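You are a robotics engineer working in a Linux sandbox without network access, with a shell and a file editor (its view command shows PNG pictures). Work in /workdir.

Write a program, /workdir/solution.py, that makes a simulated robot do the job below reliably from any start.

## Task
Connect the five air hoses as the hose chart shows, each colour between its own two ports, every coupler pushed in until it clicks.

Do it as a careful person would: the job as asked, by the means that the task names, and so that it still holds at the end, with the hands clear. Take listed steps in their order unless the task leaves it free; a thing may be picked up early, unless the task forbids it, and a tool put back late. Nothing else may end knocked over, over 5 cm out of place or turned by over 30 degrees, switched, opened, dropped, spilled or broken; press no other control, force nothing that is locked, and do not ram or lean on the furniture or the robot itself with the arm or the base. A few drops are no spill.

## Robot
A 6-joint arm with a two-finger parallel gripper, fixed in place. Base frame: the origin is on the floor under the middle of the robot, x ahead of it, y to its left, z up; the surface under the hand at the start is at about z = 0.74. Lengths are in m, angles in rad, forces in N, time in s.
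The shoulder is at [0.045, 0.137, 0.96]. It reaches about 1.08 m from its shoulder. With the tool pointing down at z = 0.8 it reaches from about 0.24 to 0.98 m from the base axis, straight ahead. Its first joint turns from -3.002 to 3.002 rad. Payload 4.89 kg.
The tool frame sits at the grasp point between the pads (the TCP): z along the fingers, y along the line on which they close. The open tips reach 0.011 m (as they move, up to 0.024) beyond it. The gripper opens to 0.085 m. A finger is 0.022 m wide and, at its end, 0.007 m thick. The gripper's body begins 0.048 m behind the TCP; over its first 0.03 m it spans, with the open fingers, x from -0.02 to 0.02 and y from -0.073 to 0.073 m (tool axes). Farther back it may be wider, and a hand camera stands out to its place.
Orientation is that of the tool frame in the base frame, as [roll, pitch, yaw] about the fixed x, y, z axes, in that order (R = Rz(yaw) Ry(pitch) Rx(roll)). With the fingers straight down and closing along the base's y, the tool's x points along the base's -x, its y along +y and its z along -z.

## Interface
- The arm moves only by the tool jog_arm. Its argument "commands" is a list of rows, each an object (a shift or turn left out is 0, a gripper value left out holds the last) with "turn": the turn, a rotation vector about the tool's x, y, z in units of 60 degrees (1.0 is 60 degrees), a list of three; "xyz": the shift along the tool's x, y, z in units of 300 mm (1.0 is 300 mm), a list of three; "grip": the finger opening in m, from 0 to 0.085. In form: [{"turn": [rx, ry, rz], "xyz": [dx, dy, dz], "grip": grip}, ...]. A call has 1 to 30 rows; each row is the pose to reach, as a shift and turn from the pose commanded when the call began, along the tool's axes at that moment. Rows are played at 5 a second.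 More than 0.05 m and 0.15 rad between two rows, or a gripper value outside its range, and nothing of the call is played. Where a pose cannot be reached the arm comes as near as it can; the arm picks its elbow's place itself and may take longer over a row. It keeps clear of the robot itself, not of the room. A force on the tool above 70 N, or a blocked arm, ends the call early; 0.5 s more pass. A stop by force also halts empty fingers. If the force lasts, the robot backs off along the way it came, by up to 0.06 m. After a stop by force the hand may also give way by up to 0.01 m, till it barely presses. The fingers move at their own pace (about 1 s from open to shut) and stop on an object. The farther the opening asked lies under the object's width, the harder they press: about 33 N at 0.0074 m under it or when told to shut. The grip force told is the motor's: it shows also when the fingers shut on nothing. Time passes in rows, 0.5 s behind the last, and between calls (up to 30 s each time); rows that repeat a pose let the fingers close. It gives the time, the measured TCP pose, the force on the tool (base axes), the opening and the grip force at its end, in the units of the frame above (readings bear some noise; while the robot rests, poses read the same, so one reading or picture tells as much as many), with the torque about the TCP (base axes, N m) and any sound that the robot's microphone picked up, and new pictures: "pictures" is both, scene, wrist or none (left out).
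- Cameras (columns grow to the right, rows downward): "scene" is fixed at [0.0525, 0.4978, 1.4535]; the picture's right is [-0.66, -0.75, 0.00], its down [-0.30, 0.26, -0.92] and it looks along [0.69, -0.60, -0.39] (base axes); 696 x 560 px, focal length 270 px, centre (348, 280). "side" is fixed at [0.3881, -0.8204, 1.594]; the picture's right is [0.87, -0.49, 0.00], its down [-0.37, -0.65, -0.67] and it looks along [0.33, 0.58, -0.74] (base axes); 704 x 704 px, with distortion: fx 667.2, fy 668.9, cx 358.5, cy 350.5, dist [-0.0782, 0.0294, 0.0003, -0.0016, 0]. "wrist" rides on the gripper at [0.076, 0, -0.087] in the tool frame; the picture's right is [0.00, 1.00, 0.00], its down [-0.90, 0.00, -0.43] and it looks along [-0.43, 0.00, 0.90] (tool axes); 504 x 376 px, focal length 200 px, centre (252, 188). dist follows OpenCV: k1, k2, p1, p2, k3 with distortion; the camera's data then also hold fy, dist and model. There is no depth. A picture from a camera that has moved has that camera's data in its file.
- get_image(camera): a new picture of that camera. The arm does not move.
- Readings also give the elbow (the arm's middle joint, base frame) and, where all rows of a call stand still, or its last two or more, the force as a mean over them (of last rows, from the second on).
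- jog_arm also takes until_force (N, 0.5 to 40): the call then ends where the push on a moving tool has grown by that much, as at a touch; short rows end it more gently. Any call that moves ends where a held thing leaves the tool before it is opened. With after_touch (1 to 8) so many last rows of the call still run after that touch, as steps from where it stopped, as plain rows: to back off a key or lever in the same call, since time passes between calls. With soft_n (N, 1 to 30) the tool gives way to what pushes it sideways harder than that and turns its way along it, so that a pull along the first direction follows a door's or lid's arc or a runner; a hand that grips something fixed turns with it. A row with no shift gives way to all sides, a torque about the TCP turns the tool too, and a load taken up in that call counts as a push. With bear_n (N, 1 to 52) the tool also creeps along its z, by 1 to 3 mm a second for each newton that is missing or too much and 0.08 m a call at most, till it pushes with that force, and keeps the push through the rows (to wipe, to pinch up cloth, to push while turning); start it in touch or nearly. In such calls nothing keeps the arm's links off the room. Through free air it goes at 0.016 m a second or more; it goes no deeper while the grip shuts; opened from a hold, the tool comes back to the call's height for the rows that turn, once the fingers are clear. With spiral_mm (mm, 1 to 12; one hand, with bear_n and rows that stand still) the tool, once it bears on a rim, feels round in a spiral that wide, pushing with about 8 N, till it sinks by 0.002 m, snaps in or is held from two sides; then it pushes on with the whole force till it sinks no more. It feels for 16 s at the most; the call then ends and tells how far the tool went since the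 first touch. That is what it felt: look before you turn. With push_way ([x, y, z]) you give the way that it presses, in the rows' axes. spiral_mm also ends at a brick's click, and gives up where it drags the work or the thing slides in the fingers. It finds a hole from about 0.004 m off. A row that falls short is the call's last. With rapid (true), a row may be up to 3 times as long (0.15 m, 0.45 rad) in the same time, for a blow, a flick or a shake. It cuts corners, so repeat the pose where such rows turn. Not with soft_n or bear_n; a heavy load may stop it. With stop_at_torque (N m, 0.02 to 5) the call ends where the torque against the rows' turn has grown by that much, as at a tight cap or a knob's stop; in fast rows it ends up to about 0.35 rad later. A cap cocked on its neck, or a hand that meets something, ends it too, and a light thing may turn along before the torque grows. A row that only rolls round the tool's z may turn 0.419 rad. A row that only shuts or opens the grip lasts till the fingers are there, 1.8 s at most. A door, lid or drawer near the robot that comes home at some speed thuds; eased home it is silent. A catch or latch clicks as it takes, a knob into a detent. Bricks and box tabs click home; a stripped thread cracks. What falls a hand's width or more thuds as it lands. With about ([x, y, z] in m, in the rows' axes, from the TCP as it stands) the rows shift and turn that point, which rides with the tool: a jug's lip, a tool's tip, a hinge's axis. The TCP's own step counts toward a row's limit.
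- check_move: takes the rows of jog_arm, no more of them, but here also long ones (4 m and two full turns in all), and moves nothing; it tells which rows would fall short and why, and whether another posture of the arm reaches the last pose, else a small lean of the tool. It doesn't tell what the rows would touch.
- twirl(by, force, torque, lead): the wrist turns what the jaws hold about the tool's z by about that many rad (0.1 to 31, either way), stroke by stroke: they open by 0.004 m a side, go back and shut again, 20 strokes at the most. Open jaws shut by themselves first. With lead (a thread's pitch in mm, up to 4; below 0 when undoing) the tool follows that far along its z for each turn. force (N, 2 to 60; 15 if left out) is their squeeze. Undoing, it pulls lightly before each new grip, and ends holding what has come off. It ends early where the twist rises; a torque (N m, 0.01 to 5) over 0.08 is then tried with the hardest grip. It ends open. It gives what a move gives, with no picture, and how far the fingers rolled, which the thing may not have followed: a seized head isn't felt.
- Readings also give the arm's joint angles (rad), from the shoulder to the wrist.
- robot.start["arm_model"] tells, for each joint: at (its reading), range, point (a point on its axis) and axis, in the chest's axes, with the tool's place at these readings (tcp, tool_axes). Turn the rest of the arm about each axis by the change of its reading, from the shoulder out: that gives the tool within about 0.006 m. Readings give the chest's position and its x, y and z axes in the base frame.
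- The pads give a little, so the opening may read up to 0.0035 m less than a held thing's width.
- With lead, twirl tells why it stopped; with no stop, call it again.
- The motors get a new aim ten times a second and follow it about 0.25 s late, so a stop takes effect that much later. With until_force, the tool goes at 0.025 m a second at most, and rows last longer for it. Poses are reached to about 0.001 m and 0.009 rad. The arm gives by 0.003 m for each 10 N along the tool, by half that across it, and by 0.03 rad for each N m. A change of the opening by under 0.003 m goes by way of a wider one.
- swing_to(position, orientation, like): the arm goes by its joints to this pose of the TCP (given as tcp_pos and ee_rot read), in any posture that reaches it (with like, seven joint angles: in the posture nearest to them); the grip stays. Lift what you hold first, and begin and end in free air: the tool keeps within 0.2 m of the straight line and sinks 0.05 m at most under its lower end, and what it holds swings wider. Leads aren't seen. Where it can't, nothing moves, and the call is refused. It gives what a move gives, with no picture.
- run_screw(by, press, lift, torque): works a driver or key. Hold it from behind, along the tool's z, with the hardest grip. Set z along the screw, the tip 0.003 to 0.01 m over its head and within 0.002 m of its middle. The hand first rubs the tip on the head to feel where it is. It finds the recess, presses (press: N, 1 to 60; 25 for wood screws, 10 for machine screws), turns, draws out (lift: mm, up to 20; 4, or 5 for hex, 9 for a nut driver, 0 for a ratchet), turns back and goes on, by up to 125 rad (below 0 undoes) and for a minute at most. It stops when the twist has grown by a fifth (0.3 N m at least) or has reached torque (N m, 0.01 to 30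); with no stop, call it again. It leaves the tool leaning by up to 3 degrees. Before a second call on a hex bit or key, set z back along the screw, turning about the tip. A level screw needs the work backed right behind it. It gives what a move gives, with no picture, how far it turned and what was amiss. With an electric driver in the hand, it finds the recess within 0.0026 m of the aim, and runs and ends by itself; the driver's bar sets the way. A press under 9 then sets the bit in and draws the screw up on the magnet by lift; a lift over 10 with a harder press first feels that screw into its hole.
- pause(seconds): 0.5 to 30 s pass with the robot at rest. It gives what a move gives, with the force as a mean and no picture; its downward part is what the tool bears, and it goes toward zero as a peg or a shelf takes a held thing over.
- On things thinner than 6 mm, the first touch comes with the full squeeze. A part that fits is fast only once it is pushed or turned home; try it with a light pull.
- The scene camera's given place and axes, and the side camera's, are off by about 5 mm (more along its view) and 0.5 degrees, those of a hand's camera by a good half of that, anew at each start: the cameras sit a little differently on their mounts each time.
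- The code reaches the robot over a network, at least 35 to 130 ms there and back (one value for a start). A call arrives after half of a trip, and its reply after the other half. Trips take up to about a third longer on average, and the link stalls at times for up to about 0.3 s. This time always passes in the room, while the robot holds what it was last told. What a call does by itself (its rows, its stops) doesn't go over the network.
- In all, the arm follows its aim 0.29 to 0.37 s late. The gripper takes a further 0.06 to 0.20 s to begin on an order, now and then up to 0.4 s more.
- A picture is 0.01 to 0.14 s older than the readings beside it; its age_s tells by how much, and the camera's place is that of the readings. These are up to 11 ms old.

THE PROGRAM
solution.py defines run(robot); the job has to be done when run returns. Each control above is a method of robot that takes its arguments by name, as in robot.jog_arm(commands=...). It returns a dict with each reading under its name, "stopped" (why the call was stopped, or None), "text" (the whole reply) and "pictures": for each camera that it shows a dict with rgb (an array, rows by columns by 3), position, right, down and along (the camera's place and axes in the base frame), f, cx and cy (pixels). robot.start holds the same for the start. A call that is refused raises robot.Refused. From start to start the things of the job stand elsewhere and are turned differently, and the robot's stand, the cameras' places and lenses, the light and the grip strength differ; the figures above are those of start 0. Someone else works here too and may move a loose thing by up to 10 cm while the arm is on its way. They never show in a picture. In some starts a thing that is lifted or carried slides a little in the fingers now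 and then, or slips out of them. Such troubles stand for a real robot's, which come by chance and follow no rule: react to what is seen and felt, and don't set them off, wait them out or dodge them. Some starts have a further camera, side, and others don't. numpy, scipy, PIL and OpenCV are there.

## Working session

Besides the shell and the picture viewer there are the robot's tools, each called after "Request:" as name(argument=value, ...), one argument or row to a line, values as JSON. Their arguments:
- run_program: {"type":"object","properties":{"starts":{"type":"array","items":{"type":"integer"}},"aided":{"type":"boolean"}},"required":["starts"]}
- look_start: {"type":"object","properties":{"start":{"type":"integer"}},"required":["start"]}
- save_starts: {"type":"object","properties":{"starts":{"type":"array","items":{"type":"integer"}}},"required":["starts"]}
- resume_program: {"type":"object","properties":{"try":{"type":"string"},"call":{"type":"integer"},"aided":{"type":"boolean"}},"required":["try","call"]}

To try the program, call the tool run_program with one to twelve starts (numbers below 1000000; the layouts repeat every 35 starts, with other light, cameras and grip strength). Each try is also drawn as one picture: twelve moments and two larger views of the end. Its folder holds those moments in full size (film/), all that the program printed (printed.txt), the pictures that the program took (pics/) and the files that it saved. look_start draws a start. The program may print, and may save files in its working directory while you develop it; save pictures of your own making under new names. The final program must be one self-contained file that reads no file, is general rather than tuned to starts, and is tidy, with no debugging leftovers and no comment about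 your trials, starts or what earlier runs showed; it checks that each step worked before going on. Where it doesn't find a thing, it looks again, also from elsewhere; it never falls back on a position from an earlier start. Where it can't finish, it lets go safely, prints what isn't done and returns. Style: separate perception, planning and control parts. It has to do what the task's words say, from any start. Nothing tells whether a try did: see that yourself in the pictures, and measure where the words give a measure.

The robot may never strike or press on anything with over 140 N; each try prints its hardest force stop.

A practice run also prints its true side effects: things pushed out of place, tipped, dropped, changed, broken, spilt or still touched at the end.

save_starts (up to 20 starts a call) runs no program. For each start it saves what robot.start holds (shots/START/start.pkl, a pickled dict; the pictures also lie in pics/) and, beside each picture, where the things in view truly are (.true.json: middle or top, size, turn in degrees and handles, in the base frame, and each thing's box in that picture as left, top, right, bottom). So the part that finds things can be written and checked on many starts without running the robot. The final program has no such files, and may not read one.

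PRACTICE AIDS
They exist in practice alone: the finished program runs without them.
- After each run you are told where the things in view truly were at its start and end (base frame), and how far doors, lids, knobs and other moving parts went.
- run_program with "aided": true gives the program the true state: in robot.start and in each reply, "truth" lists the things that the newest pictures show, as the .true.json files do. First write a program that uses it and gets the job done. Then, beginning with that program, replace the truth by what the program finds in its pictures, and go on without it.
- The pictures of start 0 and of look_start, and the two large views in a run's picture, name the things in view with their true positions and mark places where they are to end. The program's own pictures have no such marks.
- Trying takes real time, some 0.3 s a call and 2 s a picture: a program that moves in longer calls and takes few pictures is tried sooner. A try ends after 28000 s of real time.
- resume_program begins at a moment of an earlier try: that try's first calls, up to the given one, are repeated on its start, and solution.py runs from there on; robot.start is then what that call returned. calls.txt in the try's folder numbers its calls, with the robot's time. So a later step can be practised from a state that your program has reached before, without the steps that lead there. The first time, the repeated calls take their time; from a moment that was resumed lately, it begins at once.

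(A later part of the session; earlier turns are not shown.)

```bash
cd /workdir; cat src/55_plan.py
```

```text
Grasp = namedtuple("Grasp", "cost pose opening way_in")
Lay = namedtuple("Lay", "cost port out spot landing")
Tow = namedtuple("Tow", "cost colour point radius pose path")
Gaps = namedtuple("Gaps", "solid wall hose")

TRAVEL_OPENING, HOLD_OPENING, RELEASE_OPENING, PUSH_OPENING = 0.028, 0.015, 0.024, 0.002
SLANTS = np.radians([50, 60, 40, 32])
ROLL_COSTS = {HOSE_RADIUS: ((0, 0), (0.08, 0.32), (0.12, 2.0)),
              BODY_RADIUS: ((0, 0), (0.08, 0.32), (0.16, 0.64), (0.28, 1.12))}

# In the rig's frame: the line in front of the row from which ports are approached, the lane behind
# the row, and for hoses fetched from there, where the leading end is put and which way it points.
FRONT, LANE, ROW_END = 0.105, 0.11, -0.17
LAY_LINES = (FRONT, 0.135, 0.16)
PARKING = {"yellow": ((-0.175, -0.085), (0, -1)), "red": ((-0.165, 0.11), (-1, 0)), "black": ((-0.17, 0.16), (-1, 0))}

# Eye and target in the rig's frame, and the hand's heading.
CALIBRATION_VIEWS = (((0.11, -0.04, 0.22), (0.11, 0, 0.056), 0.0), ((0.25, 0, 0.22), (0.33, 0, 0.056), -1.5),
                     ((0.36, -0.13, 0.16), (0.36, 0, 0.056), 0.0), ((0.53, -0.03, 0.22), (0.53, 0, 0.056), 0.0),
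                     ((0.44, 0, 0.22), (0.36, 0, 0.056), 1.3))
CHART_VIEWS = [((u, v, w), (0.125 + u / 2, 0.32, 0.13))
               for u, v, w in ((0.25, -0.1, 0.4), (0.1, -0.02, 0.36), (0.42, -0.02, 0.36), (0.25, 0.03, 0.33))]

PEEL, HIGHER = 0.1, 0.0
by_cost = attrgetter("cost")


def grip_pose(coupler, side, slant, depth):
    """The tool pose that comes at the coupler from the side, at a slant, and leaves its nipple free.

    The pads' deepest corner passes the coupler's axis by depth. At a steep slant their
    other corner lies beside the nipple, and has to stay above the port's ring.
    """
    axis = coupler.axis
    z, x = np.cos(slant) * axis - np.sin(slant) * side, np.sin(slant) * axis + np.cos(slant) * side
    corner = behind_tip(coupler, (0.0125 if slant > 1 else 0.0095) + 0.022 * np.sin(slant)) - depth * side
    return Pose(corner - finger_reach(HOLD_OPENING) * z + 0.011 * x, np.array([x, np.cross(z, x), z]).T)


def usual_hold(colour, slant=SLANTS[0]):
    """A coupler's pose in the tool frame under a full grip."""
    coupler = Coupler(colour, np.zeros(3), -UP, 1.0)
    return in_tool(grip_pose(coupler, across(UP), slant, 0.009), coupler)


def upright_pose(held, tip, side, tilt=np.zeros(3)):
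    """The tool pose that stands the held coupler at tip, with the hand to that side."""
    hand_side = across(held.axis, np.array([0.0, 0.0, -1.0]))
    frame = np.array([held.axis, hand_side, np.cross(held.axis, hand_side)])
    R = turn(tilt) @ np.array([-UP, side, np.cross(-UP, side)]).T @ frame
    return Pose(tip - R @ held.tip, R)


def has_to_swing(coupler, onward):
    """Whether a coupler's hose has to swing right round in order to be laid that way."""
    return coupler.axis @ onward > 0.75


def pinch_opening(radius):
    return round(2 * radius + 0.013, 3)


def pinch_pose(point, way, radius, pitch=0.0, roll=0.0):
    """The tool pose with the finger tips either side of a lying hose or coupler that runs that way."""
    R = np.array([way, np.cross(-UP, way), -UP]).T @ turn([0, pitch, 0]) @ turn([roll, 0, 0])
    opening = pinch_opening(radius)
    corner = np.array([-0.011 * np.sign(pitch), 0, finger_reach(opening)])
    sink = radius if radius == HOSE_RADIUS else min(0.0005 + 0.008 * abs(pitch) + 0.02 * abs(roll), 0.0065)
    return Pose(point - R @ corner + (abs(roll) * (opening / 2 + 0.0077) - sink) * UP, R)


def finger_tips(pose, opening):
    balls = hand_balls(opening)
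    return pose.p + balls[balls[:, 3] == 0, :3] @ pose.R.T


class Planner:
    """Finds poses and ways for the hand that keep clear of the scene."""

    def __init__(self, kinematics, camera_in_tool, scene):
        self.kinematics, self.camera_in_tool, self.scene = kinematics, camera_in_tool, scene

    # ---- Free ways -------------------------------------------------------------------

    def room(self, poses, opening, hoses, held=None):
        """For each pose, the gaps to anything solid (-1 out of reach), to standing and to lying hoses."""
        balls = hand_balls(opening)
        if held is not None:
            balls = np.r_[balls, np.c_[behind_tip(held, [0.003, 0.008, 0.018, 0.03]), [0.003, 0.003, 0.008, 0.008]]]
        postures = [self.kinematics.posture(pose) for pose in poses]
        gaps = np.full((3, len(poses)), -1.0)
        able = [i for i, (_, slack) in enumerate(postures) if slack > 0]
        if able:
            elbow, end, bend, centre = np.array([postures[i][0] for i in able]).transpose(1, 0, 2)
            links = np.stack([centre, bend, (bend + end) / 2, end, 0.75 * end + 0.25 * elbow], axis=1)
            points = np.concatenate([[poses[i].p + balls[:, :3] @ poses[i].R.T for i in able], links], axis=1)
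            solid = np.minimum(self.scene.distance(points), points[..., 2] - self.scene.rig.table + 0.002)
            lying = hoses.query(points, distance_upper_bound=0.08)[0]
            distances = np.array([solid, self.scene.wall_distance(points), lying])
            gaps[:, able] = (distances - np.r_[balls[:, 3], [0.055] * links.shape[1]]).min(axis=2)
        return Gaps(*gaps)

    def back_in_reach(self, pose, opening, hoses, held):
        """For a pose at a limit of the arm: a pose near it that is free and in reach, or None."""
        ways = unit(np.array([way for way in product((0, 1, -1), (0, 1, -1), (1, 0)) if any(way)]))
        poses = [moved(pose, far * way) for far in (0.015, 0.03, 0.06) for way in ways]
        poses = list(filter(self.kinematics.reaches, poses))
        return poses[np.minimum(self.room(poses, opening, hoses, held).solid, 0.003).argmax()] if poses else None

    def route(self, start, goal, opening, held=None, allowed=None):
        """The waypoints of the best way from start to goal, or None."""
        (along, back, _), hoses = self.scene.rig.axes.T, self.scene.hoses(held and held.colour)
        if not self.kinematics.reaches(start):
            inside = self.back_in_reach(start, opening, hoses, held)
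            rest = inside and self.route(inside, goal, opening, held, allowed)
            return rest and [inside] + rest
        end_gaps = np.clip(self.room([start, goal], opening, hoses, held)[:2], [[-0.003], [-0.2]], 0.02)

        def exits(pose):
            steps = [0.05 * UP, 0.12 * UP, 0.2 * UP, 0.3 * UP, -0.08 * pose.R[:, 2], -0.16 * pose.R[:, 2],
                     0.04 * UP - 0.06 * back, 0.12 * UP - 0.12 * back, 0.28 * UP - 0.12 * back,
                     0.06 * UP - 0.1 * along, 0.06 * UP + 0.1 * along, 0.25 * UP - 0.12 * along]
            return [pose] + [moved(pose, step) for step in steps]

        @lru_cache(None)
        def leg(i, j):
            if i == j:
                return 0.0
            poses = self.kinematics.between(stops[i], stops[j], 0.012)
            gaps = self.room(poses, opening, hoses, held)
            away = np.linalg.norm([pose.p for pose in poses] - np.array([start.p, goal.p])[:, None], axis=2)
            margins = np.minimum(0.02, (end_gaps[..., None] - 0.002 + [[[0.12]], [[0.3]]] * away).min(axis=1))
            if np.any(gaps[:2] < margins) or (allowed and not all(map(allowed, poses))):
                return np.inf
            return length(i, j) + 3 * np.clip(0.015 - gaps.hose, 0, 0.04).sum()

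        def length(i, j):
            return np.linalg.norm(stops[i].p - stops[j].p)

        stops = exits(start) + exits(goal)
        last = len(stops) // 2
        best_cost, best = np.inf, None
        for least, i, j in sorted((length(0, i) + length(i, j) + length(j, last), i, j)
                                  for i in range(last) for j in range(last, len(stops))):
            if least > best_cost - 0.02:
                break
            cost = leg(0, i) + leg(j, last)
            if cost + length(i, j) < best_cost and cost + leg(i, j) < best_cost:
                best_cost, best = cost + leg(i, j), [stops[k] for k in (i, j) if k not in (0, last)] + [goal]
        return best

    # ---- Places to look from ---------------------------------------------------------

    def first_clear(self, poses):
        gaps = np.min(self.room(poses, TRAVEL_OPENING, self.scene.hoses()), axis=0)
        return next((pose for pose, gap in zip(poses, gaps) if gap > 0.02), None)

    def view_pose(self, eye, target):
        """A clear pose that looks at the target from eye, or from as near to it as it can; or None."""
        inward = unit((self.kinematics.shoulder - eye) * [1, 1, 0])
        return self.first_clear([aim_camera(self.camera_in_tool, eye + pull * inward, target)
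                                 for pull in sorted(np.arange(-0.2, 0.4, 0.02), key=abs)])

    def survey_views(self, shift):
        """Poses high over the table that between them show all of it."""
        rig, columns = self.scene.rig, shift + np.array([-0.06, 0.28, 0.62])
        return [self.view_pose(rig.to_base((u, v, 0.43)), rig.to_base((u, aim, 0)))
                for v, aim, order in ((-0.2, -0.06, -1), (0.14, 0.04, 1)) for u in columns[::order]]

    def views_round(self, target, distance, count, twist):
        """Clear poses that see the target from well-spread sides."""
        ways = [UP] + [turn(UP * (around + twist)) @ [np.sin(lean), 0, np.cos(lean)]
                       for lean in (0.35, 0.62) for around in np.arange(12) * np.pi / 6]
        options = [(way, reach, heading) for way in ways for reach in (distance, distance + 0.08, distance + 0.16)
                   if self.scene.rig.first_hit(target + reach * way, -way[None])[0] > reach - 0.012
                   for heading in (0.0, -1.2, 1.2)]
        poses = [aim_camera(self.camera_in_tool, target + reach * way, target, heading)
                 for way, reach, heading in options]
        gaps = np.min(self.room(poses, TRAVEL_OPENING, self.scene.hoses()), axis=0)
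        options = [(way, 2.5 * reach + 0.1 * abs(heading), pose)
                   for (way, reach, heading), pose, gap in zip(options, poses, gaps) if gap > 0.02]
        chosen = []
        while options and len(chosen) < count:
            others = np.array([way for way, _, _ in chosen] or [UP])
            chosen.append(max(options, key=lambda e: np.linalg.norm(others - e[0], axis=1).min() - e[1]))
        chosen.sort(key=lambda e: np.arctan2(e[0][1], -e[0][0]))
        return [pose for _, _, pose in chosen]

    def port_views(self):
        """Low poses in front of the row that show the couplers in the ports from the side."""
        rig = self.scene.rig
        offsets = [turn(UP * around) @ [0, -np.cos(rise), np.sin(rise)] * reach for rise, reach, around
                   in product((0.35, 0.55, 0.75, 1.0), (0.22, 0.28, 0.35), (0, 0.45, -0.45, 0.8, -0.8))]
        return [self.first_clear([aim_camera(self.camera_in_tool, rig.to_base(target + offset), rig.to_base(target))
                                  for offset in offsets])
                for target in np.array([(u, 0, 0.075) for u in (0.04, 0.22, 0.39, 0.57)])]

    # ---- Gripping a coupler ----------------------------------------------------------

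    def grasps(self, coupler):
        """The ways to grip a coupler so that it can be plugged, the best first."""
        hoses, rated = self.scene.hoses(coupler.colour), []
        for grasp in sorted(self._grips_over_table(coupler), key=by_cost):
            if rated and grasp.cost > min(other.cost for other in rated) + 0.15:
                break
            way_in = [moved(grasp.pose, step * grasp.way_in) for step in (0, 0.006, 0.015, 0.028, 0.045)]
            gaps = self.room(way_in, grasp.opening, hoses)
            if gaps.solid.min() < 0.0015 or gaps.wall.min() < -0.022:
                continue
            shut, tips = self.room(way_in[:3], HOLD_OPENING, hoses), finger_tips(grasp.pose, grasp.opening)
            if shut.solid.min() > 0.001:
                pinch = min(hoses.query(tips)[0].min(), shut.hose[0] if shut.hose[0] > 0 else 1)
                cost = (grasp.cost + 60 * max(0.008 - self.scene.distance(tips).min(), 0)
                        + 15 * max(0.01 - gaps.wall.min(), 0)
                        + 500 * max(0.004 - pinch, 0) + 4 * np.clip(0.008 - gaps.hose, 0, 0.04).sum())
                rated.append(grasp._replace(cost=cost))
        return sorted(rated, key=by_cost)

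    def strain(self, held):
        """A cost for how near its limits the arm has to work to plug a coupler that it holds so."""
        rig = self.scene.rig
        tips = rig.ports[self.scene.ends_out(held.colour)] - 0.03 * rig.back - SEATED_DEPTH * UP
        return 15 * max([0] + [0.01 - self.kinematics.slack(upright_pose(held, tip, -rig.back)) for tip in tips])

    def _grips_over_table(self, coupler):
        rolls = np.radians(np.r_[-180:-20:10, -20:20:4, 20:180:10])
        slants = {slant: 0.5 * abs(slant - SLANTS[0]) + self.strain(usual_hold(coupler.colour, slant))
                  for slant in SLANTS}
        for roll, slant, opening in product(rolls, slants, (TRAVEL_OPENING, 0.022)):
            side = turn(coupler.axis * roll) @ across(coupler.axis)
            pose, balls = grip_pose(coupler, side, slant, 0.0), hand_balls(opening)
            spare = (pose.p[2] + balls[:, :3] @ pose.R[2] - balls[:, 3]).min() - self.scene.rig.table - 0.0012
            depth = min(0.009, spare / max(side[2], 0.01))
            if depth >= 0.0035 and pose.R[2, 2] < -0.3:
                cost = (slants[slant] + 0.3 * abs(pose.R[2, 1]) + 40 * (TRAVEL_OPENING - opening)
                        + 200 * max(0.006 - depth, 0) + 20 * (0.009 - depth))
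                for way_in in (across(pose.R[:, 1]), -pose.R[:, 2]):
                    yield Grasp(cost, moved(pose, -depth * side), opening, way_in)

    # ---- Towing a lying hose ---------------------------------------------------------

    def pinches(self, colour, line, costs):
        """The ways to pinch a hose by its leading coupler or further back, the best first, with their indices.

        A coupler is pinched by its upper half, so that the fingers stay above hoses beside it.
        """
        scene, hoses, options = self.scene, self.scene.hoses(colour), []
        coupler = end_coupler(colour, line, scene.rig.table)
        places = [(index, line[index], unit(line[index - 3] - line[index + 3]), HOSE_RADIUS)
                  for index in range(10, len(line) - 12, 2)]
        if begins_with_coupler(line, scene.clouds[colour]):
            places.append((4, behind_tip(coupler, GRIP_AT), coupler.axis, BODY_RADIUS))
        for index, point, way, radius in places:
            tips = finger_tips(pinch_pose(point, way, radius), pinch_opening(radius))
            crowding = 0.009 - min(hoses.query(tips)[0].min(), hoses.query(line[index - 2:index + 3])[0].min() - 0.002)
            if (crowding < 0.005 or radius == BODY_RADIUS) and costs[index] < np.inf:
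                cost = (costs[index] + 120 * max(crowding, 0) + 50 * max(0.012 - scene.distance(tips).min(), 0)
< truncated lines 258-276 >
...path), HOLD_OPENING) > least_gap:
                    return tow._replace(path=path)
        return None

    def lead(self, colour, line, stops):
        """A tow that leads the end at which the line begins through stops: places and ways in the rig's frame."""
        rig, stubs = self.scene.rig, LINE_STEP * np.arange(len(line))
        end_shows = begins_with_coupler(line, self.scene.clouds[colour])
        unseen = 0 if end_shows else np.clip(shortfall(colour, line) - 0.02, 0, 0.1)

        def path_of(index, pose):
            lift, heading = (0.025 + 0.75 * stubs[index]) * UP, unit(line[0] - line[max(index, 7)])
            path = [moved(pose, lift)]
            for place, way in stops:
                way = rig.axes[:, :2] @ way
                swing = turn(UP * np.arctan2(np.cross(heading, way)[2], heading @ way))
                end = rig.to_base((*place, HOSE_RADIUS)) - unseen * way
                path.append(Pose(end + swing @ (pose.p - line[0]) + lift, swing @ pose.R))
            return path + [moved(path[-1], 0.005 * UP - lift)]

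        return self.tow(colour, line, np.where(stubs < 0.16, 8 * stubs, np.inf), path_of)

    def fetch(self, colour, line):
        """A tow along the lane behind the row and out past its end."""
        line = min(line, line[::-1], key=lambda way: self.scene.rig.to_rig(way[0])[0])
        u = self.scene.rig.to_rig(line[0])[0]
        lane = [((place, LANE), (-1, 0)) for place in (u - 0.06, ROW_END + 0.02) if ROW_END < place < u]
        return self.lead(colour, line, lane + [PARKING.get(colour, PARKING["black"])])

    def loosen(self, colour, line):
        """A short tow, by whatever part can be pinched, to the side that has more room."""
        hoses, back = self.scene.hoses(colour), self.scene.rig.back

        def room_at(way, point):
            return min(hoses.query(point + way)[0], self.scene.distance((point + way)[None])[0] - 0.02)

        def path_of(index, pose):
            way = max((step * back for step in (0.04, -0.04, 0.07)), key=lambda way: room_at(way, line[index]))
            return [moved(pose, step) for step in (0.03 * UP, 0.03 * UP + way, 0.005 * UP + way)]

        along = self.scene.rig.to_rig(line)[:, 0]
        return self.tow(colour, line, 3 * (along - along.min()), path_of)

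    def spread(self, colour, line):
        """A tow that brings one end to open table in front of the row."""
        rig, hoses, tows = self.scene.rig, self.scene.hoses(colour), []
        for way in (line, line[::-1]):
            if self.scene.is_far_in(way[0]):
                continue
            u, sign = rig.to_rig(way[0])[0], np.sign((way[0] - way[-1]) @ rig.along)
            places = [(np.clip(u + sign * on, -0.2, 0.8), v) for on in (0.04, 0.1) for v in (-0.14, -0.1, -0.18)]
            place = max(places, key=lambda place: min(hoses.query(rig.to_base((*place, 0)))[0], 0.05))
            tows.append(self.lead(colour, way, [(place, (sign, 0))]))
        return min(filter(None, tows), key=by_cost, default=None)

    # ---- Pushing with the finger tips ------------------------------------------------

    def push(self, start, end):
        """The poses that take the lowest edge of the fingers down to start and on to end, or None."""
        pivot, hoses = unit(np.cross(start - self.kinematics.shoulder, UP)), self.scene.hoses()
        for lean, aside, spin in product((0.5, 0.7, 0.9), (0, 0.3, -0.3), (0, 1.4, -1.4, 2.4, -2.4)):
            R = turn(aside * UP) @ turn(lean * pivot) @ turn(spin * UP) @ FINGERS_DOWN
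            tips = finger_tips(Pose(np.zeros(3), R), PUSH_OPENING)
            edge = np.r_[finger_reach(PUSH_OPENING) * R[:2, 2], tips[:, 2].min()]
            poses = [Pose(place - edge, R) for place in (start + 0.03 * UP, start, end)]
            if self.kinematics.reaches(poses[-1]) and np.min(self.room(poses[:2], PUSH_OPENING, hoses)) > 0.003:
                return poses
        return None

    def chart_push(self):
        """The push that does most to set the chart back: on its face, or after that on its side. Or None."""
        chart, home, pushes = self.scene.chart, self.scene.chart_at_first, []
        for side, place, share in product((-1, 1), (0.85, 0.6, 0.35), (1, 0.8, 0.6)):
            drift = (chart.corner(-side) - home.corner(-side)) @ home.right * home.right
            start = chart.corner(side * place)
            way = share * (home.corner(side * place) + drift - start)
            if way @ chart.back > 0.015:
                start = start + 0.022 * UP
                pushes.append((way @ chart.back, start - 0.02 * chart.back, start + way + 0.007 * chart.back))
        drift = (chart.middle - home.middle) @ chart.right
        if abs(drift) > 0.022:
            out, edge = np.sign(drift) * chart.right, chart.corner(np.sign(drift)) + 0.025 * chart.back + 0.012 * UP
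            pushes.append((0, edge + 0.035 * out, edge + (0.009 - abs(drift)) * out))
        pushes = (self.push(start, end) for _, start, end in sorted(pushes, key=lambda push: -push[0]))
        return next((push + push[:1] for push in pushes if push), None)

    # ---- Bringing a coupler to its port ----------------------------------------------

    def lay_at(self, colour, port, out):
        """Laying a hose from a port along the front of the row, so far out.

        Its free end is let down on the spot, and is drawn in to the landing as the held end goes to the port.
        """
        rig, other = self.scene.rig, sum(self.scene.wiring[colour]) - port
        onward = rig.along * np.sign(other - port)
        spot = rig.to_base((PORTS[port, 0], -out, 0.003)) + 0.85 * HOSE_LENGTH[colour] * onward
        landing = spot + 0.7 * (out - 0.08) * rig.back + 0.6 * (0.14 - out) * onward
        near = self.scene.hoses(colour).query([spot, spot - 0.025 * onward])[0].min()
        hemmed = self.scene.wall_distance(spot - 0.08 * onward + 0.15 * UP)
        under_arch = self.scene.wall_distance(self.scene.nut(other) + 0.1 * UP) < 0
        usual = LAY_LINES[int(other < port) + (HOSE_LENGTH[colour] > 0.5)]
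        crowding = max(0.035 - near, 0) + max(0.08 - self.scene.coupler_distance(landing - 0.02 * onward, colour), 0)
        cost = (15 * crowding + 3 * abs(out - usual) + 6 * max(0.12 - hemmed, 0)
                + 0.3 * under_arch + 0.25 * self.scene.times_tried(colour, spot))
        return Lay(cost, port, out, spot, landing)

    def lay(self, coupler):
        """The best port and line for a hose's first coupler; by choice the hose trails toward the other port."""
        lays = []
        for port, onward, out in ((port, sign * self.scene.rig.along, out) for out in LAY_LINES
                                  for port, sign in zip(self.scene.wiring[coupler.colour], (1, -1))):
            lay = self.lay_at(coupler.colour, port, out)
            lays.append(lay._replace(cost=lay.cost + 0.45 * has_to_swing(coupler, onward)))
        return min(lays, key=by_cost)

    def above_port(self, held, port, height):
        """The pose with the held coupler upright so high over the port, the hand where it has most room."""
        rig, hoses = self.scene.rig, self.scene.hoses(held.colour)
        headings = np.radians([0, -10, 10, -20, 20])
        seats = [upright_pose(held, rig.ports[port] - SEATED_DEPTH * UP, turn(UP * heading) @ -rig.back)
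                 for heading in headings]
        gaps = self.room(seats, RELEASE_OPENING, hoses).solid
        seat = seats[np.argmax(np.minimum(gaps, 0.003) - 0.004 * np.abs(headings))]
        return moved(seat, (SEATED_DEPTH + height) * UP)

    def can_plug(self, held, port):
        """Whether a coupler that is held so can be pushed into the port with the arm clear of everything."""
        seat, slant = self.above_port(held, port, -SEATED_DEPTH), np.arctan2(held.axis[0], held.axis[2])
        return 0.35 < slant < 1.2 and self.room([seat], HOLD_OPENING, self.scene.hoses(held.colour)).solid[0] > -0.004

    def off_port(self, held, port):
        """The pose with the open fingers just drawn off a coupler in its port."""
        seat = self.above_port(held, port, -SEATED_DEPTH)
        poses = [moved(seat, lift * UP - 0.035 * across(UP, seat.R[:, 2])) for lift in (0.008, 0.02, 0.032)]
        return next(filter(self.kinematics.reaches, poses), poses[-1])

    def from_best_side(self, held, port, path_of):
        """The path (by the side the hand is on) that leads on to the port with the least out of reach."""
        scene, above, best = self.scene, self.above_port(held, port, 0.014), (np.inf, None)
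        away = UP * np.sign(2 * port - sum(scene.wiring[held.colour]))
        for heading in (0, 0.3, 0.6, -0.3, 0.9, -0.6, 1.2, -0.9):
            path = path_of(turn(away * heading) @ -scene.rig.back)
            misses = sum(not self.kinematics.reaches(pose) for pose in path[:1] + self.kinematics.along(path + [above]))
            best = min(best, (misses, path), key=lambda option: option[0])
            if misses == 0:
                break
        return best[1]

    def before_port(self, held, port):
        """The pose from which the held coupler is brought in under the standing hoses."""
        tip = self.scene.rig.ports[port] + 0.025 * UP - FRONT * self.scene.rig.back
        return self.from_best_side(held, port, lambda side: [upright_pose(held, tip, side)])[0]

    def laying(self, held, lay, start):
        """Waypoints up from start till the hose hangs over its spot, and from there down to before the port."""
        rig, length = self.scene.rig, HOSE_LENGTH[held.colour]
        last = rig.ports[lay.port] + 0.025 * UP - lay.out * rig.back
        onward = rig.along * np.sign((lay.spot - last) @ rig.along)
        first = lay.spot - 0.115 * onward + (length - 0.055) * UP
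        coupler = in_base(start, held)
        u, v, _ = rig.to_rig(coupler.tip)
        places, swings = [(u, v)], has_to_swing(coupler, onward)
        if self.scene.is_behind_row(start.p) and not self.scene.seated:
            places = [(u - PEEL * coupler.axis @ rig.along, min(v, LANE) - 0.05 * swings)]
        elif self.scene.is_behind_row(start.p) or u < 0:
            places += [(min(u, ROW_END), v), (min(u, ROW_END), -lay.out)]
        tips = [rig.to_base((*place, length + 0.04 + HIGHER)) for place in places] + [first + (0.09 + HIGHER) * UP]
        tips += [last + (first - last) * [1 - np.sin(angle), 1 - np.sin(angle), np.cos(angle)]
                 for angle in np.linspace(0, np.pi / 2, 7)]
        leans = 0.7 * np.outer(np.r_[np.ones(len(places) + 3), 0.9, 0.7, 0.4, 0.15, 0], onward)
        leans[0] = 0.7 * rig.back if swings else leans[0]
        path = self.from_best_side(held, lay.port, lambda side: [
            upright_pose(held, tip, side, np.cross(UP, lean)) for tip, lean in zip(tips, leans)])
        return [list(filter(self.kinematics.reaches, part)) for part in (path[:-7], path[-7:])]

    def on_leash(self, held, start):
        """A test of poses: the held end stays near its hose's seated end, and in front of the row."""
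        scene = self.scene
        anchor = scene.nut(scene.ends_in(held.colour)[0])

        def stretch(pose):
            return np.linalg.norm(behind_tip(in_base(pose, held), NUT_END) - anchor)

        longest = max(0.88 * HOSE_LENGTH[held.colour], stretch(start) + 0.012)
        return lambda pose: stretch(pose) < longest and not scene.is_behind_row(in_base(pose, held).tip)


class Jam:
    """Plans for a hose that is jammed in the fold between the chart's board and its base.

    The chart is so light that it follows any pull. So the end that comes out at its side is brought
    forward and then levered out: the hand tilts, and holds the board's edge back with its body.
    Places are x out from the corner and y back from the fold.
    """

    def __init__(self, planner, colour, line):
        scene, side = planner.scene, planner.scene.caught[colour]
        self.planner, self.colour, self.table = planner, colour, scene.rig.table
        self.out, self.back, self.corner = side * scene.chart.right, scene.chart.back, scene.chart.corner(side)
        self.astray = self.corner - scene.chart_at_first.corner(side)
        self.line = max(line, line[::-1], key=lambda way: way[0] @ self.out)
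        self.x, self.y = np.array([self.out, self.back]) @ (self.line - self.corner).T
        self.fold = self.line[np.argmax((self.x < 0) & (self.y < 0))]

    def place(self, x, y, height):
        return np.r_[(self.corner + x * self.out + y * self.back)[:2], self.table + height]

    def lever(self):
        costs = np.where((self.x > 0.013) & (self.x < 0.05) & (self.y < 0.04), 40 * self.x, np.inf)
        return self.planner.tow(self.colour, self.line, costs, self._stroke, -np.inf)

    def _stroke(self, _, pose):
        """Tilts the hand against the board's edge as the tips draw away; then sweeps the hose forward."""
        upright = np.array([self.out, np.cross(self.out, UP), -UP]).T
        stub = (pose.p + finger_reach(0.005) * pose.R[:, 2] - self.corner) @ self.out
        tilts = np.array([0.15, 0.3, 0.45, 0.6, 0.3, 0.1])
        pulls = np.maximum.accumulate(np.maximum(stub, 0.01 + 0.095 * np.sin(tilts)))
        for roll in (0.05, 0.1, 0.15, 0.2) if pose.R[:, 0] @ self.out > 0 and stub < 0.045 else ():
            turns = turn(np.outer(tilts, np.cross(self.out, UP))) @ turn(roll * np.cross(self.back, UP)) @ upright
            tips = [self.place(pull, 0.015 + 0.03 * roll, 0.004 + 0.012 * tilt) for tilt, pull in zip(tilts, pulls)]
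            tips[-1] = self.place(pulls[-1] - 0.015, -0.03, 0.005)
            path = [Pose(tip - finger_reach(0.005) * R[:, 2], R) for tip, R in zip(tips, turns)]
            if min(map(self.planner.kinematics.slack, path)) > -0.005:
                return path
        return None

    def swing(self):
        """For an end that points backward: a tow that swings it forward about the fold. Or None."""
        steep = self.y[np.argmax(self.x < 0.025)] > 0.022
        costs = np.where((self.x > 0.015) & steep, -5 * self.x, np.inf)
        return self.planner.tow(self.colour, self.line, costs, self._arc)

    def _arc(self, index, pose):
        spoke = self.line[index] - self.fold
        angle = (np.arctan2(spoke @ self.back, spoke @ self.out) + 0.3) * np.cross(self.back, self.out)
        return [Pose(self.fold + R @ (pose.p - self.fold) + 0.005 * UP, R @ pose.R)
                for R in turn(np.outer([0, 0.5, 1], angle))]

    def rake(self):
        """For an end that cannot be pinched: a push that sweeps it forward, and the chart with it. Or None."""
        outside = [(x, y) for x, y in zip(self.x[::-1], self.y[::-1]) if 0.025 < x < 0.06]
        starts = [(x, y + gap) for x, y in outside for gap in (0.025, 0.035)]
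        pushes = (self.planner.push(self.place(x, y, 0.0015), self.place(x + 0.01, -0.035, 0.0015)) for x, y in starts)
        return next(filter(None, pushes), None) if self.astray @ self.back > -0.055 else None
```

```bash
cd /workdir; sed -n 255,280p src/55_plan.py; cat src/53_scene.py; cat src/70_arm.py
```

```text
            crowding = 0.009 - min(hoses.query(tips)[0].min(), hoses.query(line[index - 2:index + 3])[0].min() - 0.002)
            if (crowding < 0.005 or radius == BODY_RADIUS) and costs[index] < np.inf:
                cost = (costs[index] + 120 * max(crowding, 0) + 50 * max(0.012 - scene.distance(tips).min(), 0)
                        + scene.times_tried(colour, point) + (index == 10))
                rolls = [(side * roll, risk) for roll, risk in ROLL_COSTS[radius] for side in (1, -1)[:1 + (roll > 0)]]
                for sign, pitch, (roll, risk) in product((1, -1), (0, 0.25, -0.25, 0.5, -0.5), rolls):
                    awkward = 0.5 * abs(pitch) + risk + 0.02 * (sign < 0)
                    options.append((cost + awkward, index, point, sign * way, radius, pitch, roll))
        for cost, index, point, way, radius, pitch, roll in sorted(options, key=lambda option: option[0]):
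            yield index, Tow(cost, colour, point, radius, pinch_pose(point, way, radius, pitch, roll), None)

    def tow(self, colour, line, costs, path_of, least_gap=0.002):
        """The best pinch on the line whose path (by index and pose) keeps the gap, or None."""
        hoses = self.scene.hoses(colour)

        def gap(poses, opening):
            return np.min(self.room(poses, opening, hoses)[:2])

        for index, tow in self.pinches(colour, line, costs):
            if gap([tow.pose, moved(tow.pose, 0.05 * UP)], pinch_opening(tow.radius)) > 0.0015:
                path = path_of(index, tow.pose)
                if path and gap(self.kinematics.along([tow.pose] + path), HOLD_OPENING) > least_gap:
                    return tow._replace(path=path)
        return None

    def lead(self, colour, line, stops):
class Scene:
    """What is known of the table: the solid things, the hoses and which ports are taken."""

    def __init__(self, rig, chart, wiring):
        self.rig, self.chart, self.chart_at_first, self.wiring = rig, chart, chart, wiring
        self.seated, self.clouds = set(), {colour: np.zeros((0, 3)) for colour in COLOURS}
        self.tried, self.lying_ends, self.caught = {colour: [] for colour in COLOURS}, {}, {}
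        self.chart_handled = 0

    def times_tried(self, colour, place):
        """How often the hose has been gripped or laid down at that place before."""
        return sum(np.linalg.norm(place - other) < 0.02 for other in self.tried[colour])

    def ends_in(self, colour):
        return [port for port in self.wiring[colour] if port in self.seated]

    def ends_out(self, colour):
        return [port for port in self.wiring[colour] if port not in self.seated]

    def seated_coupler(self, colour, port, lift=0.0):
        return Coupler(colour, self.rig.ports[port] + (lift - SEATED_DEPTH) * UP, -UP, 1.0)

    def nut(self, port):
        return self.rig.ports[port] + (NUT_END - SEATED_DEPTH) * UP

    def is_behind_row(self, points):
        return np.median(self.rig.to_rig(points)[..., 1]) > -0.02

    def is_far_in(self, points):
        """Whether the points lie behind the row, with none out past its end."""
        return self.is_behind_row(points) and self.rig.to_rig(points)[..., 0].min() > -0.12

    def note_line(self, colour, line, points):
        """A hose that runs in under a corner of the chart counts as caught on that side until it is seen clear."""
        self.clouds[colour], self.lying_ends[colour] = np.r_[points, line], line[[3, -4]]
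        gaps, offsets = self.chart.distance(line), line - self.chart.foot
        if gaps.min() > (0.008 if shortfall(colour, line) < 0.035 else 0.02):
            self.caught.pop(colour, None)
        elif gaps.min() < 0.008 and (offsets @ self.chart.back).max() > 0.012 and not self.chart_handled:
            self.caught[colour] = np.sign(offsets[gaps.argmin()] @ self.chart.right)

    def is_chart_astray(self):
        now, home = self.chart, self.chart_at_first
        return np.linalg.norm(now.middle - home.middle) > 0.05 or abs(now.yaw - home.yaw) > np.radians(30)

    def distance(self, points):
        """The distance to the nearest solid thing."""
        posts = [PORTS[port][:, None] + [[-0.008, 0.008], [-0.008, 0.008], [0, 0.033]] for port in self.seated]
        return np.min([self.rig.distance(points), self.chart.distance(points),
                       box_distance(self.rig.to_rig(points), posts)], axis=0)

    def wall_distance(self, points):
        """The distance to the room that hoses rising from their ports may take up."""
        walls = [PORTS[port][:, None] + [[-0.015, 0.015], [-0.015, 0.015], [0, 0.08]] for port in self.seated]
        for colour in COLOURS:
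            if not self.ends_out(colour):
                (first, last), length = PORTS[list(self.wiring[colour]), 0], HOSE_LENGTH[colour]
                rise = np.sqrt(max(2 * (length / np.pi) ** 2 - (last - first) ** 2 / 4, 0))
                sway = 0.015 + 0.7 * max(length - 0.4, 0)
                walls.append(np.array([(first - 0.025, last + 0.025), (-sway, sway + 0.06), (0.06, 0.115 + rise)]))
        return np.minimum(box_distance(self.rig.to_rig(points), walls), 1.0)

    def coupler_distance(self, point, without):
        """The distance to the nearest coupler of another loose hose."""
        others = [ends for colour, ends in self.lying_ends.items() if colour != without and not self.ends_in(colour)]
        return np.min(np.linalg.norm(np.reshape(others, (-1, 3)) - point, axis=1), initial=1.0)

    def half_arch(self, port, spot):
        """About where a hose runs from its seated end down to a spot on the table."""
        share = np.linspace(0, 1, 80)[:, None]
        rise = 0.07 * np.sin(np.pi * share) * (1 - share / 2)
        return self.nut(port) + (spot - self.nut(port)) * share ** 1.5 + rise * UP

    def hoses(self, without=None):
        """A search tree of the points of all unfinished hoses but one."""
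        parts = [self.clouds[colour] for colour in COLOURS if colour != without and self.ends_out(colour)]
        points = np.concatenate([np.full((1, 3), 9.0)] + parts)
        return cKDTree(points[self.rig.distance(points) > 0.008])


# ======================================================================================
# Control
# ======================================================================================

COMPLIANCE = 0.00042


class Arm:
    """Moves the tool along lists of poses and keeps the newest readings."""

    def __init__(self, robot):
        self.robot, self.kinematics, self.mount = robot, Kinematics(robot.start), Mount()
        self.clicks = 0
        self._note(robot.start)
        given = View(robot.start["pictures"]["wrist"], self.pose, self.opening, self.mount).given
        self.camera_in_tool = Pose(self.pose.R.T @ (given.p - self.pose.p), self.pose.R.T @ given.R)

    def _note(self, reply):
        self.pose = Pose(np.array(reply["tcp_pos"]), Rotation.from_euler("xyz", reply["ee_rot"]).as_matrix())
        self.opening = reply["opening"]
        self.force = np.array(reply.get("mean force", reply["wrist_force"]))
        self.stopped = reply["stopped"] or "out of reach" in reply["text"]
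        self.clicks += any(word in str(reply.get("heard", "")) for word in ("snap", "click"))

    def follow(self, poses, grip=None, **options):
        """Plays the poses; False if the arm was stopped on the way or fell short."""
        for first in range(0, len(poses), 30):
            p, R = self.pose
            rows = [{"xyz": (R.T @ (pose.p - p) / 0.3).tolist(),
                     "turn": (turn_vector(R.T @ pose.R) / (np.pi / 3)).tolist()}
                    for pose in poses[first:first + 30]]
            if grip is not None:
                rows = [dict(row, grip=float(grip)) for row in rows]
            self._note(self.robot.jog_arm(commands=rows, **options))
            if self.stopped:
                return False
        return True

    def move(self, *goals, step=0.04, grip=None, **options):
        poses = [self.pose]
        for goal in goals:
            poses += self.kinematics.between(poses[-1], goal, step)
        return self.follow(poses[1:], grip, **options)

    def shift(self, way, **options):
        return self.move(moved(self.pose, way), **options)

    def reach(self, goal):
        """Moves to a pose near by and corrects what is left; a touch ends it."""
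        for _ in range(3):
            if not self.move(goal, step=0.012, until_force=10) or np.linalg.norm(self.pose.p - goal.p) < 0.0004:
                break

    def ease(self):
        """Gives way to the force on the tool until it hardly presses."""
        for _ in range(3):
            self.rest(0.5)
            if np.linalg.norm(self.force) < 2.0:
                break
            self.shift(self.force * COMPLIANCE)

    def feel_in(self):
        """Bears down and feels round for a hole, then pushes on."""
        self.follow([self.pose] * 3, bear_n=25, spiral_mm=5, push_way=(self.pose.R.T @ -UP).tolist())

    def press(self):
        """Pushes down harder than a port's catch needs."""
        self.shift(-0.016 * UP, step=0.002, until_force=23)

    def is_held_down(self):
        """Whether a light pull meets resistance at once; afterwards it pushes home again."""
        self.ease()
        low = self.pose.p[2]
        for _ in range(4):
            self.shift(0.001 * UP)
            self.rest(0.5)
            if self.force[2] < -2.5:
                break
        holds = self.force[2] < -2.5 and self.pose.p[2] - low < 0.003
        self.press()
        self.ease()
        return holds

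    def rest(self, seconds):
        self._note(self.robot.pause(seconds=seconds))

    def set_grip(self, width):
        self.follow([self.pose] * 4, width)

    def release(self):
        if self.opening < 0.02:
            self.set_grip(RELEASE_OPENING)

    def look(self):
        self.rest(0.5)
        picture = self.robot.get_image(camera="wrist")["pictures"]["wrist"]
        return View(picture, self.pose, self.opening, self.mount)
```

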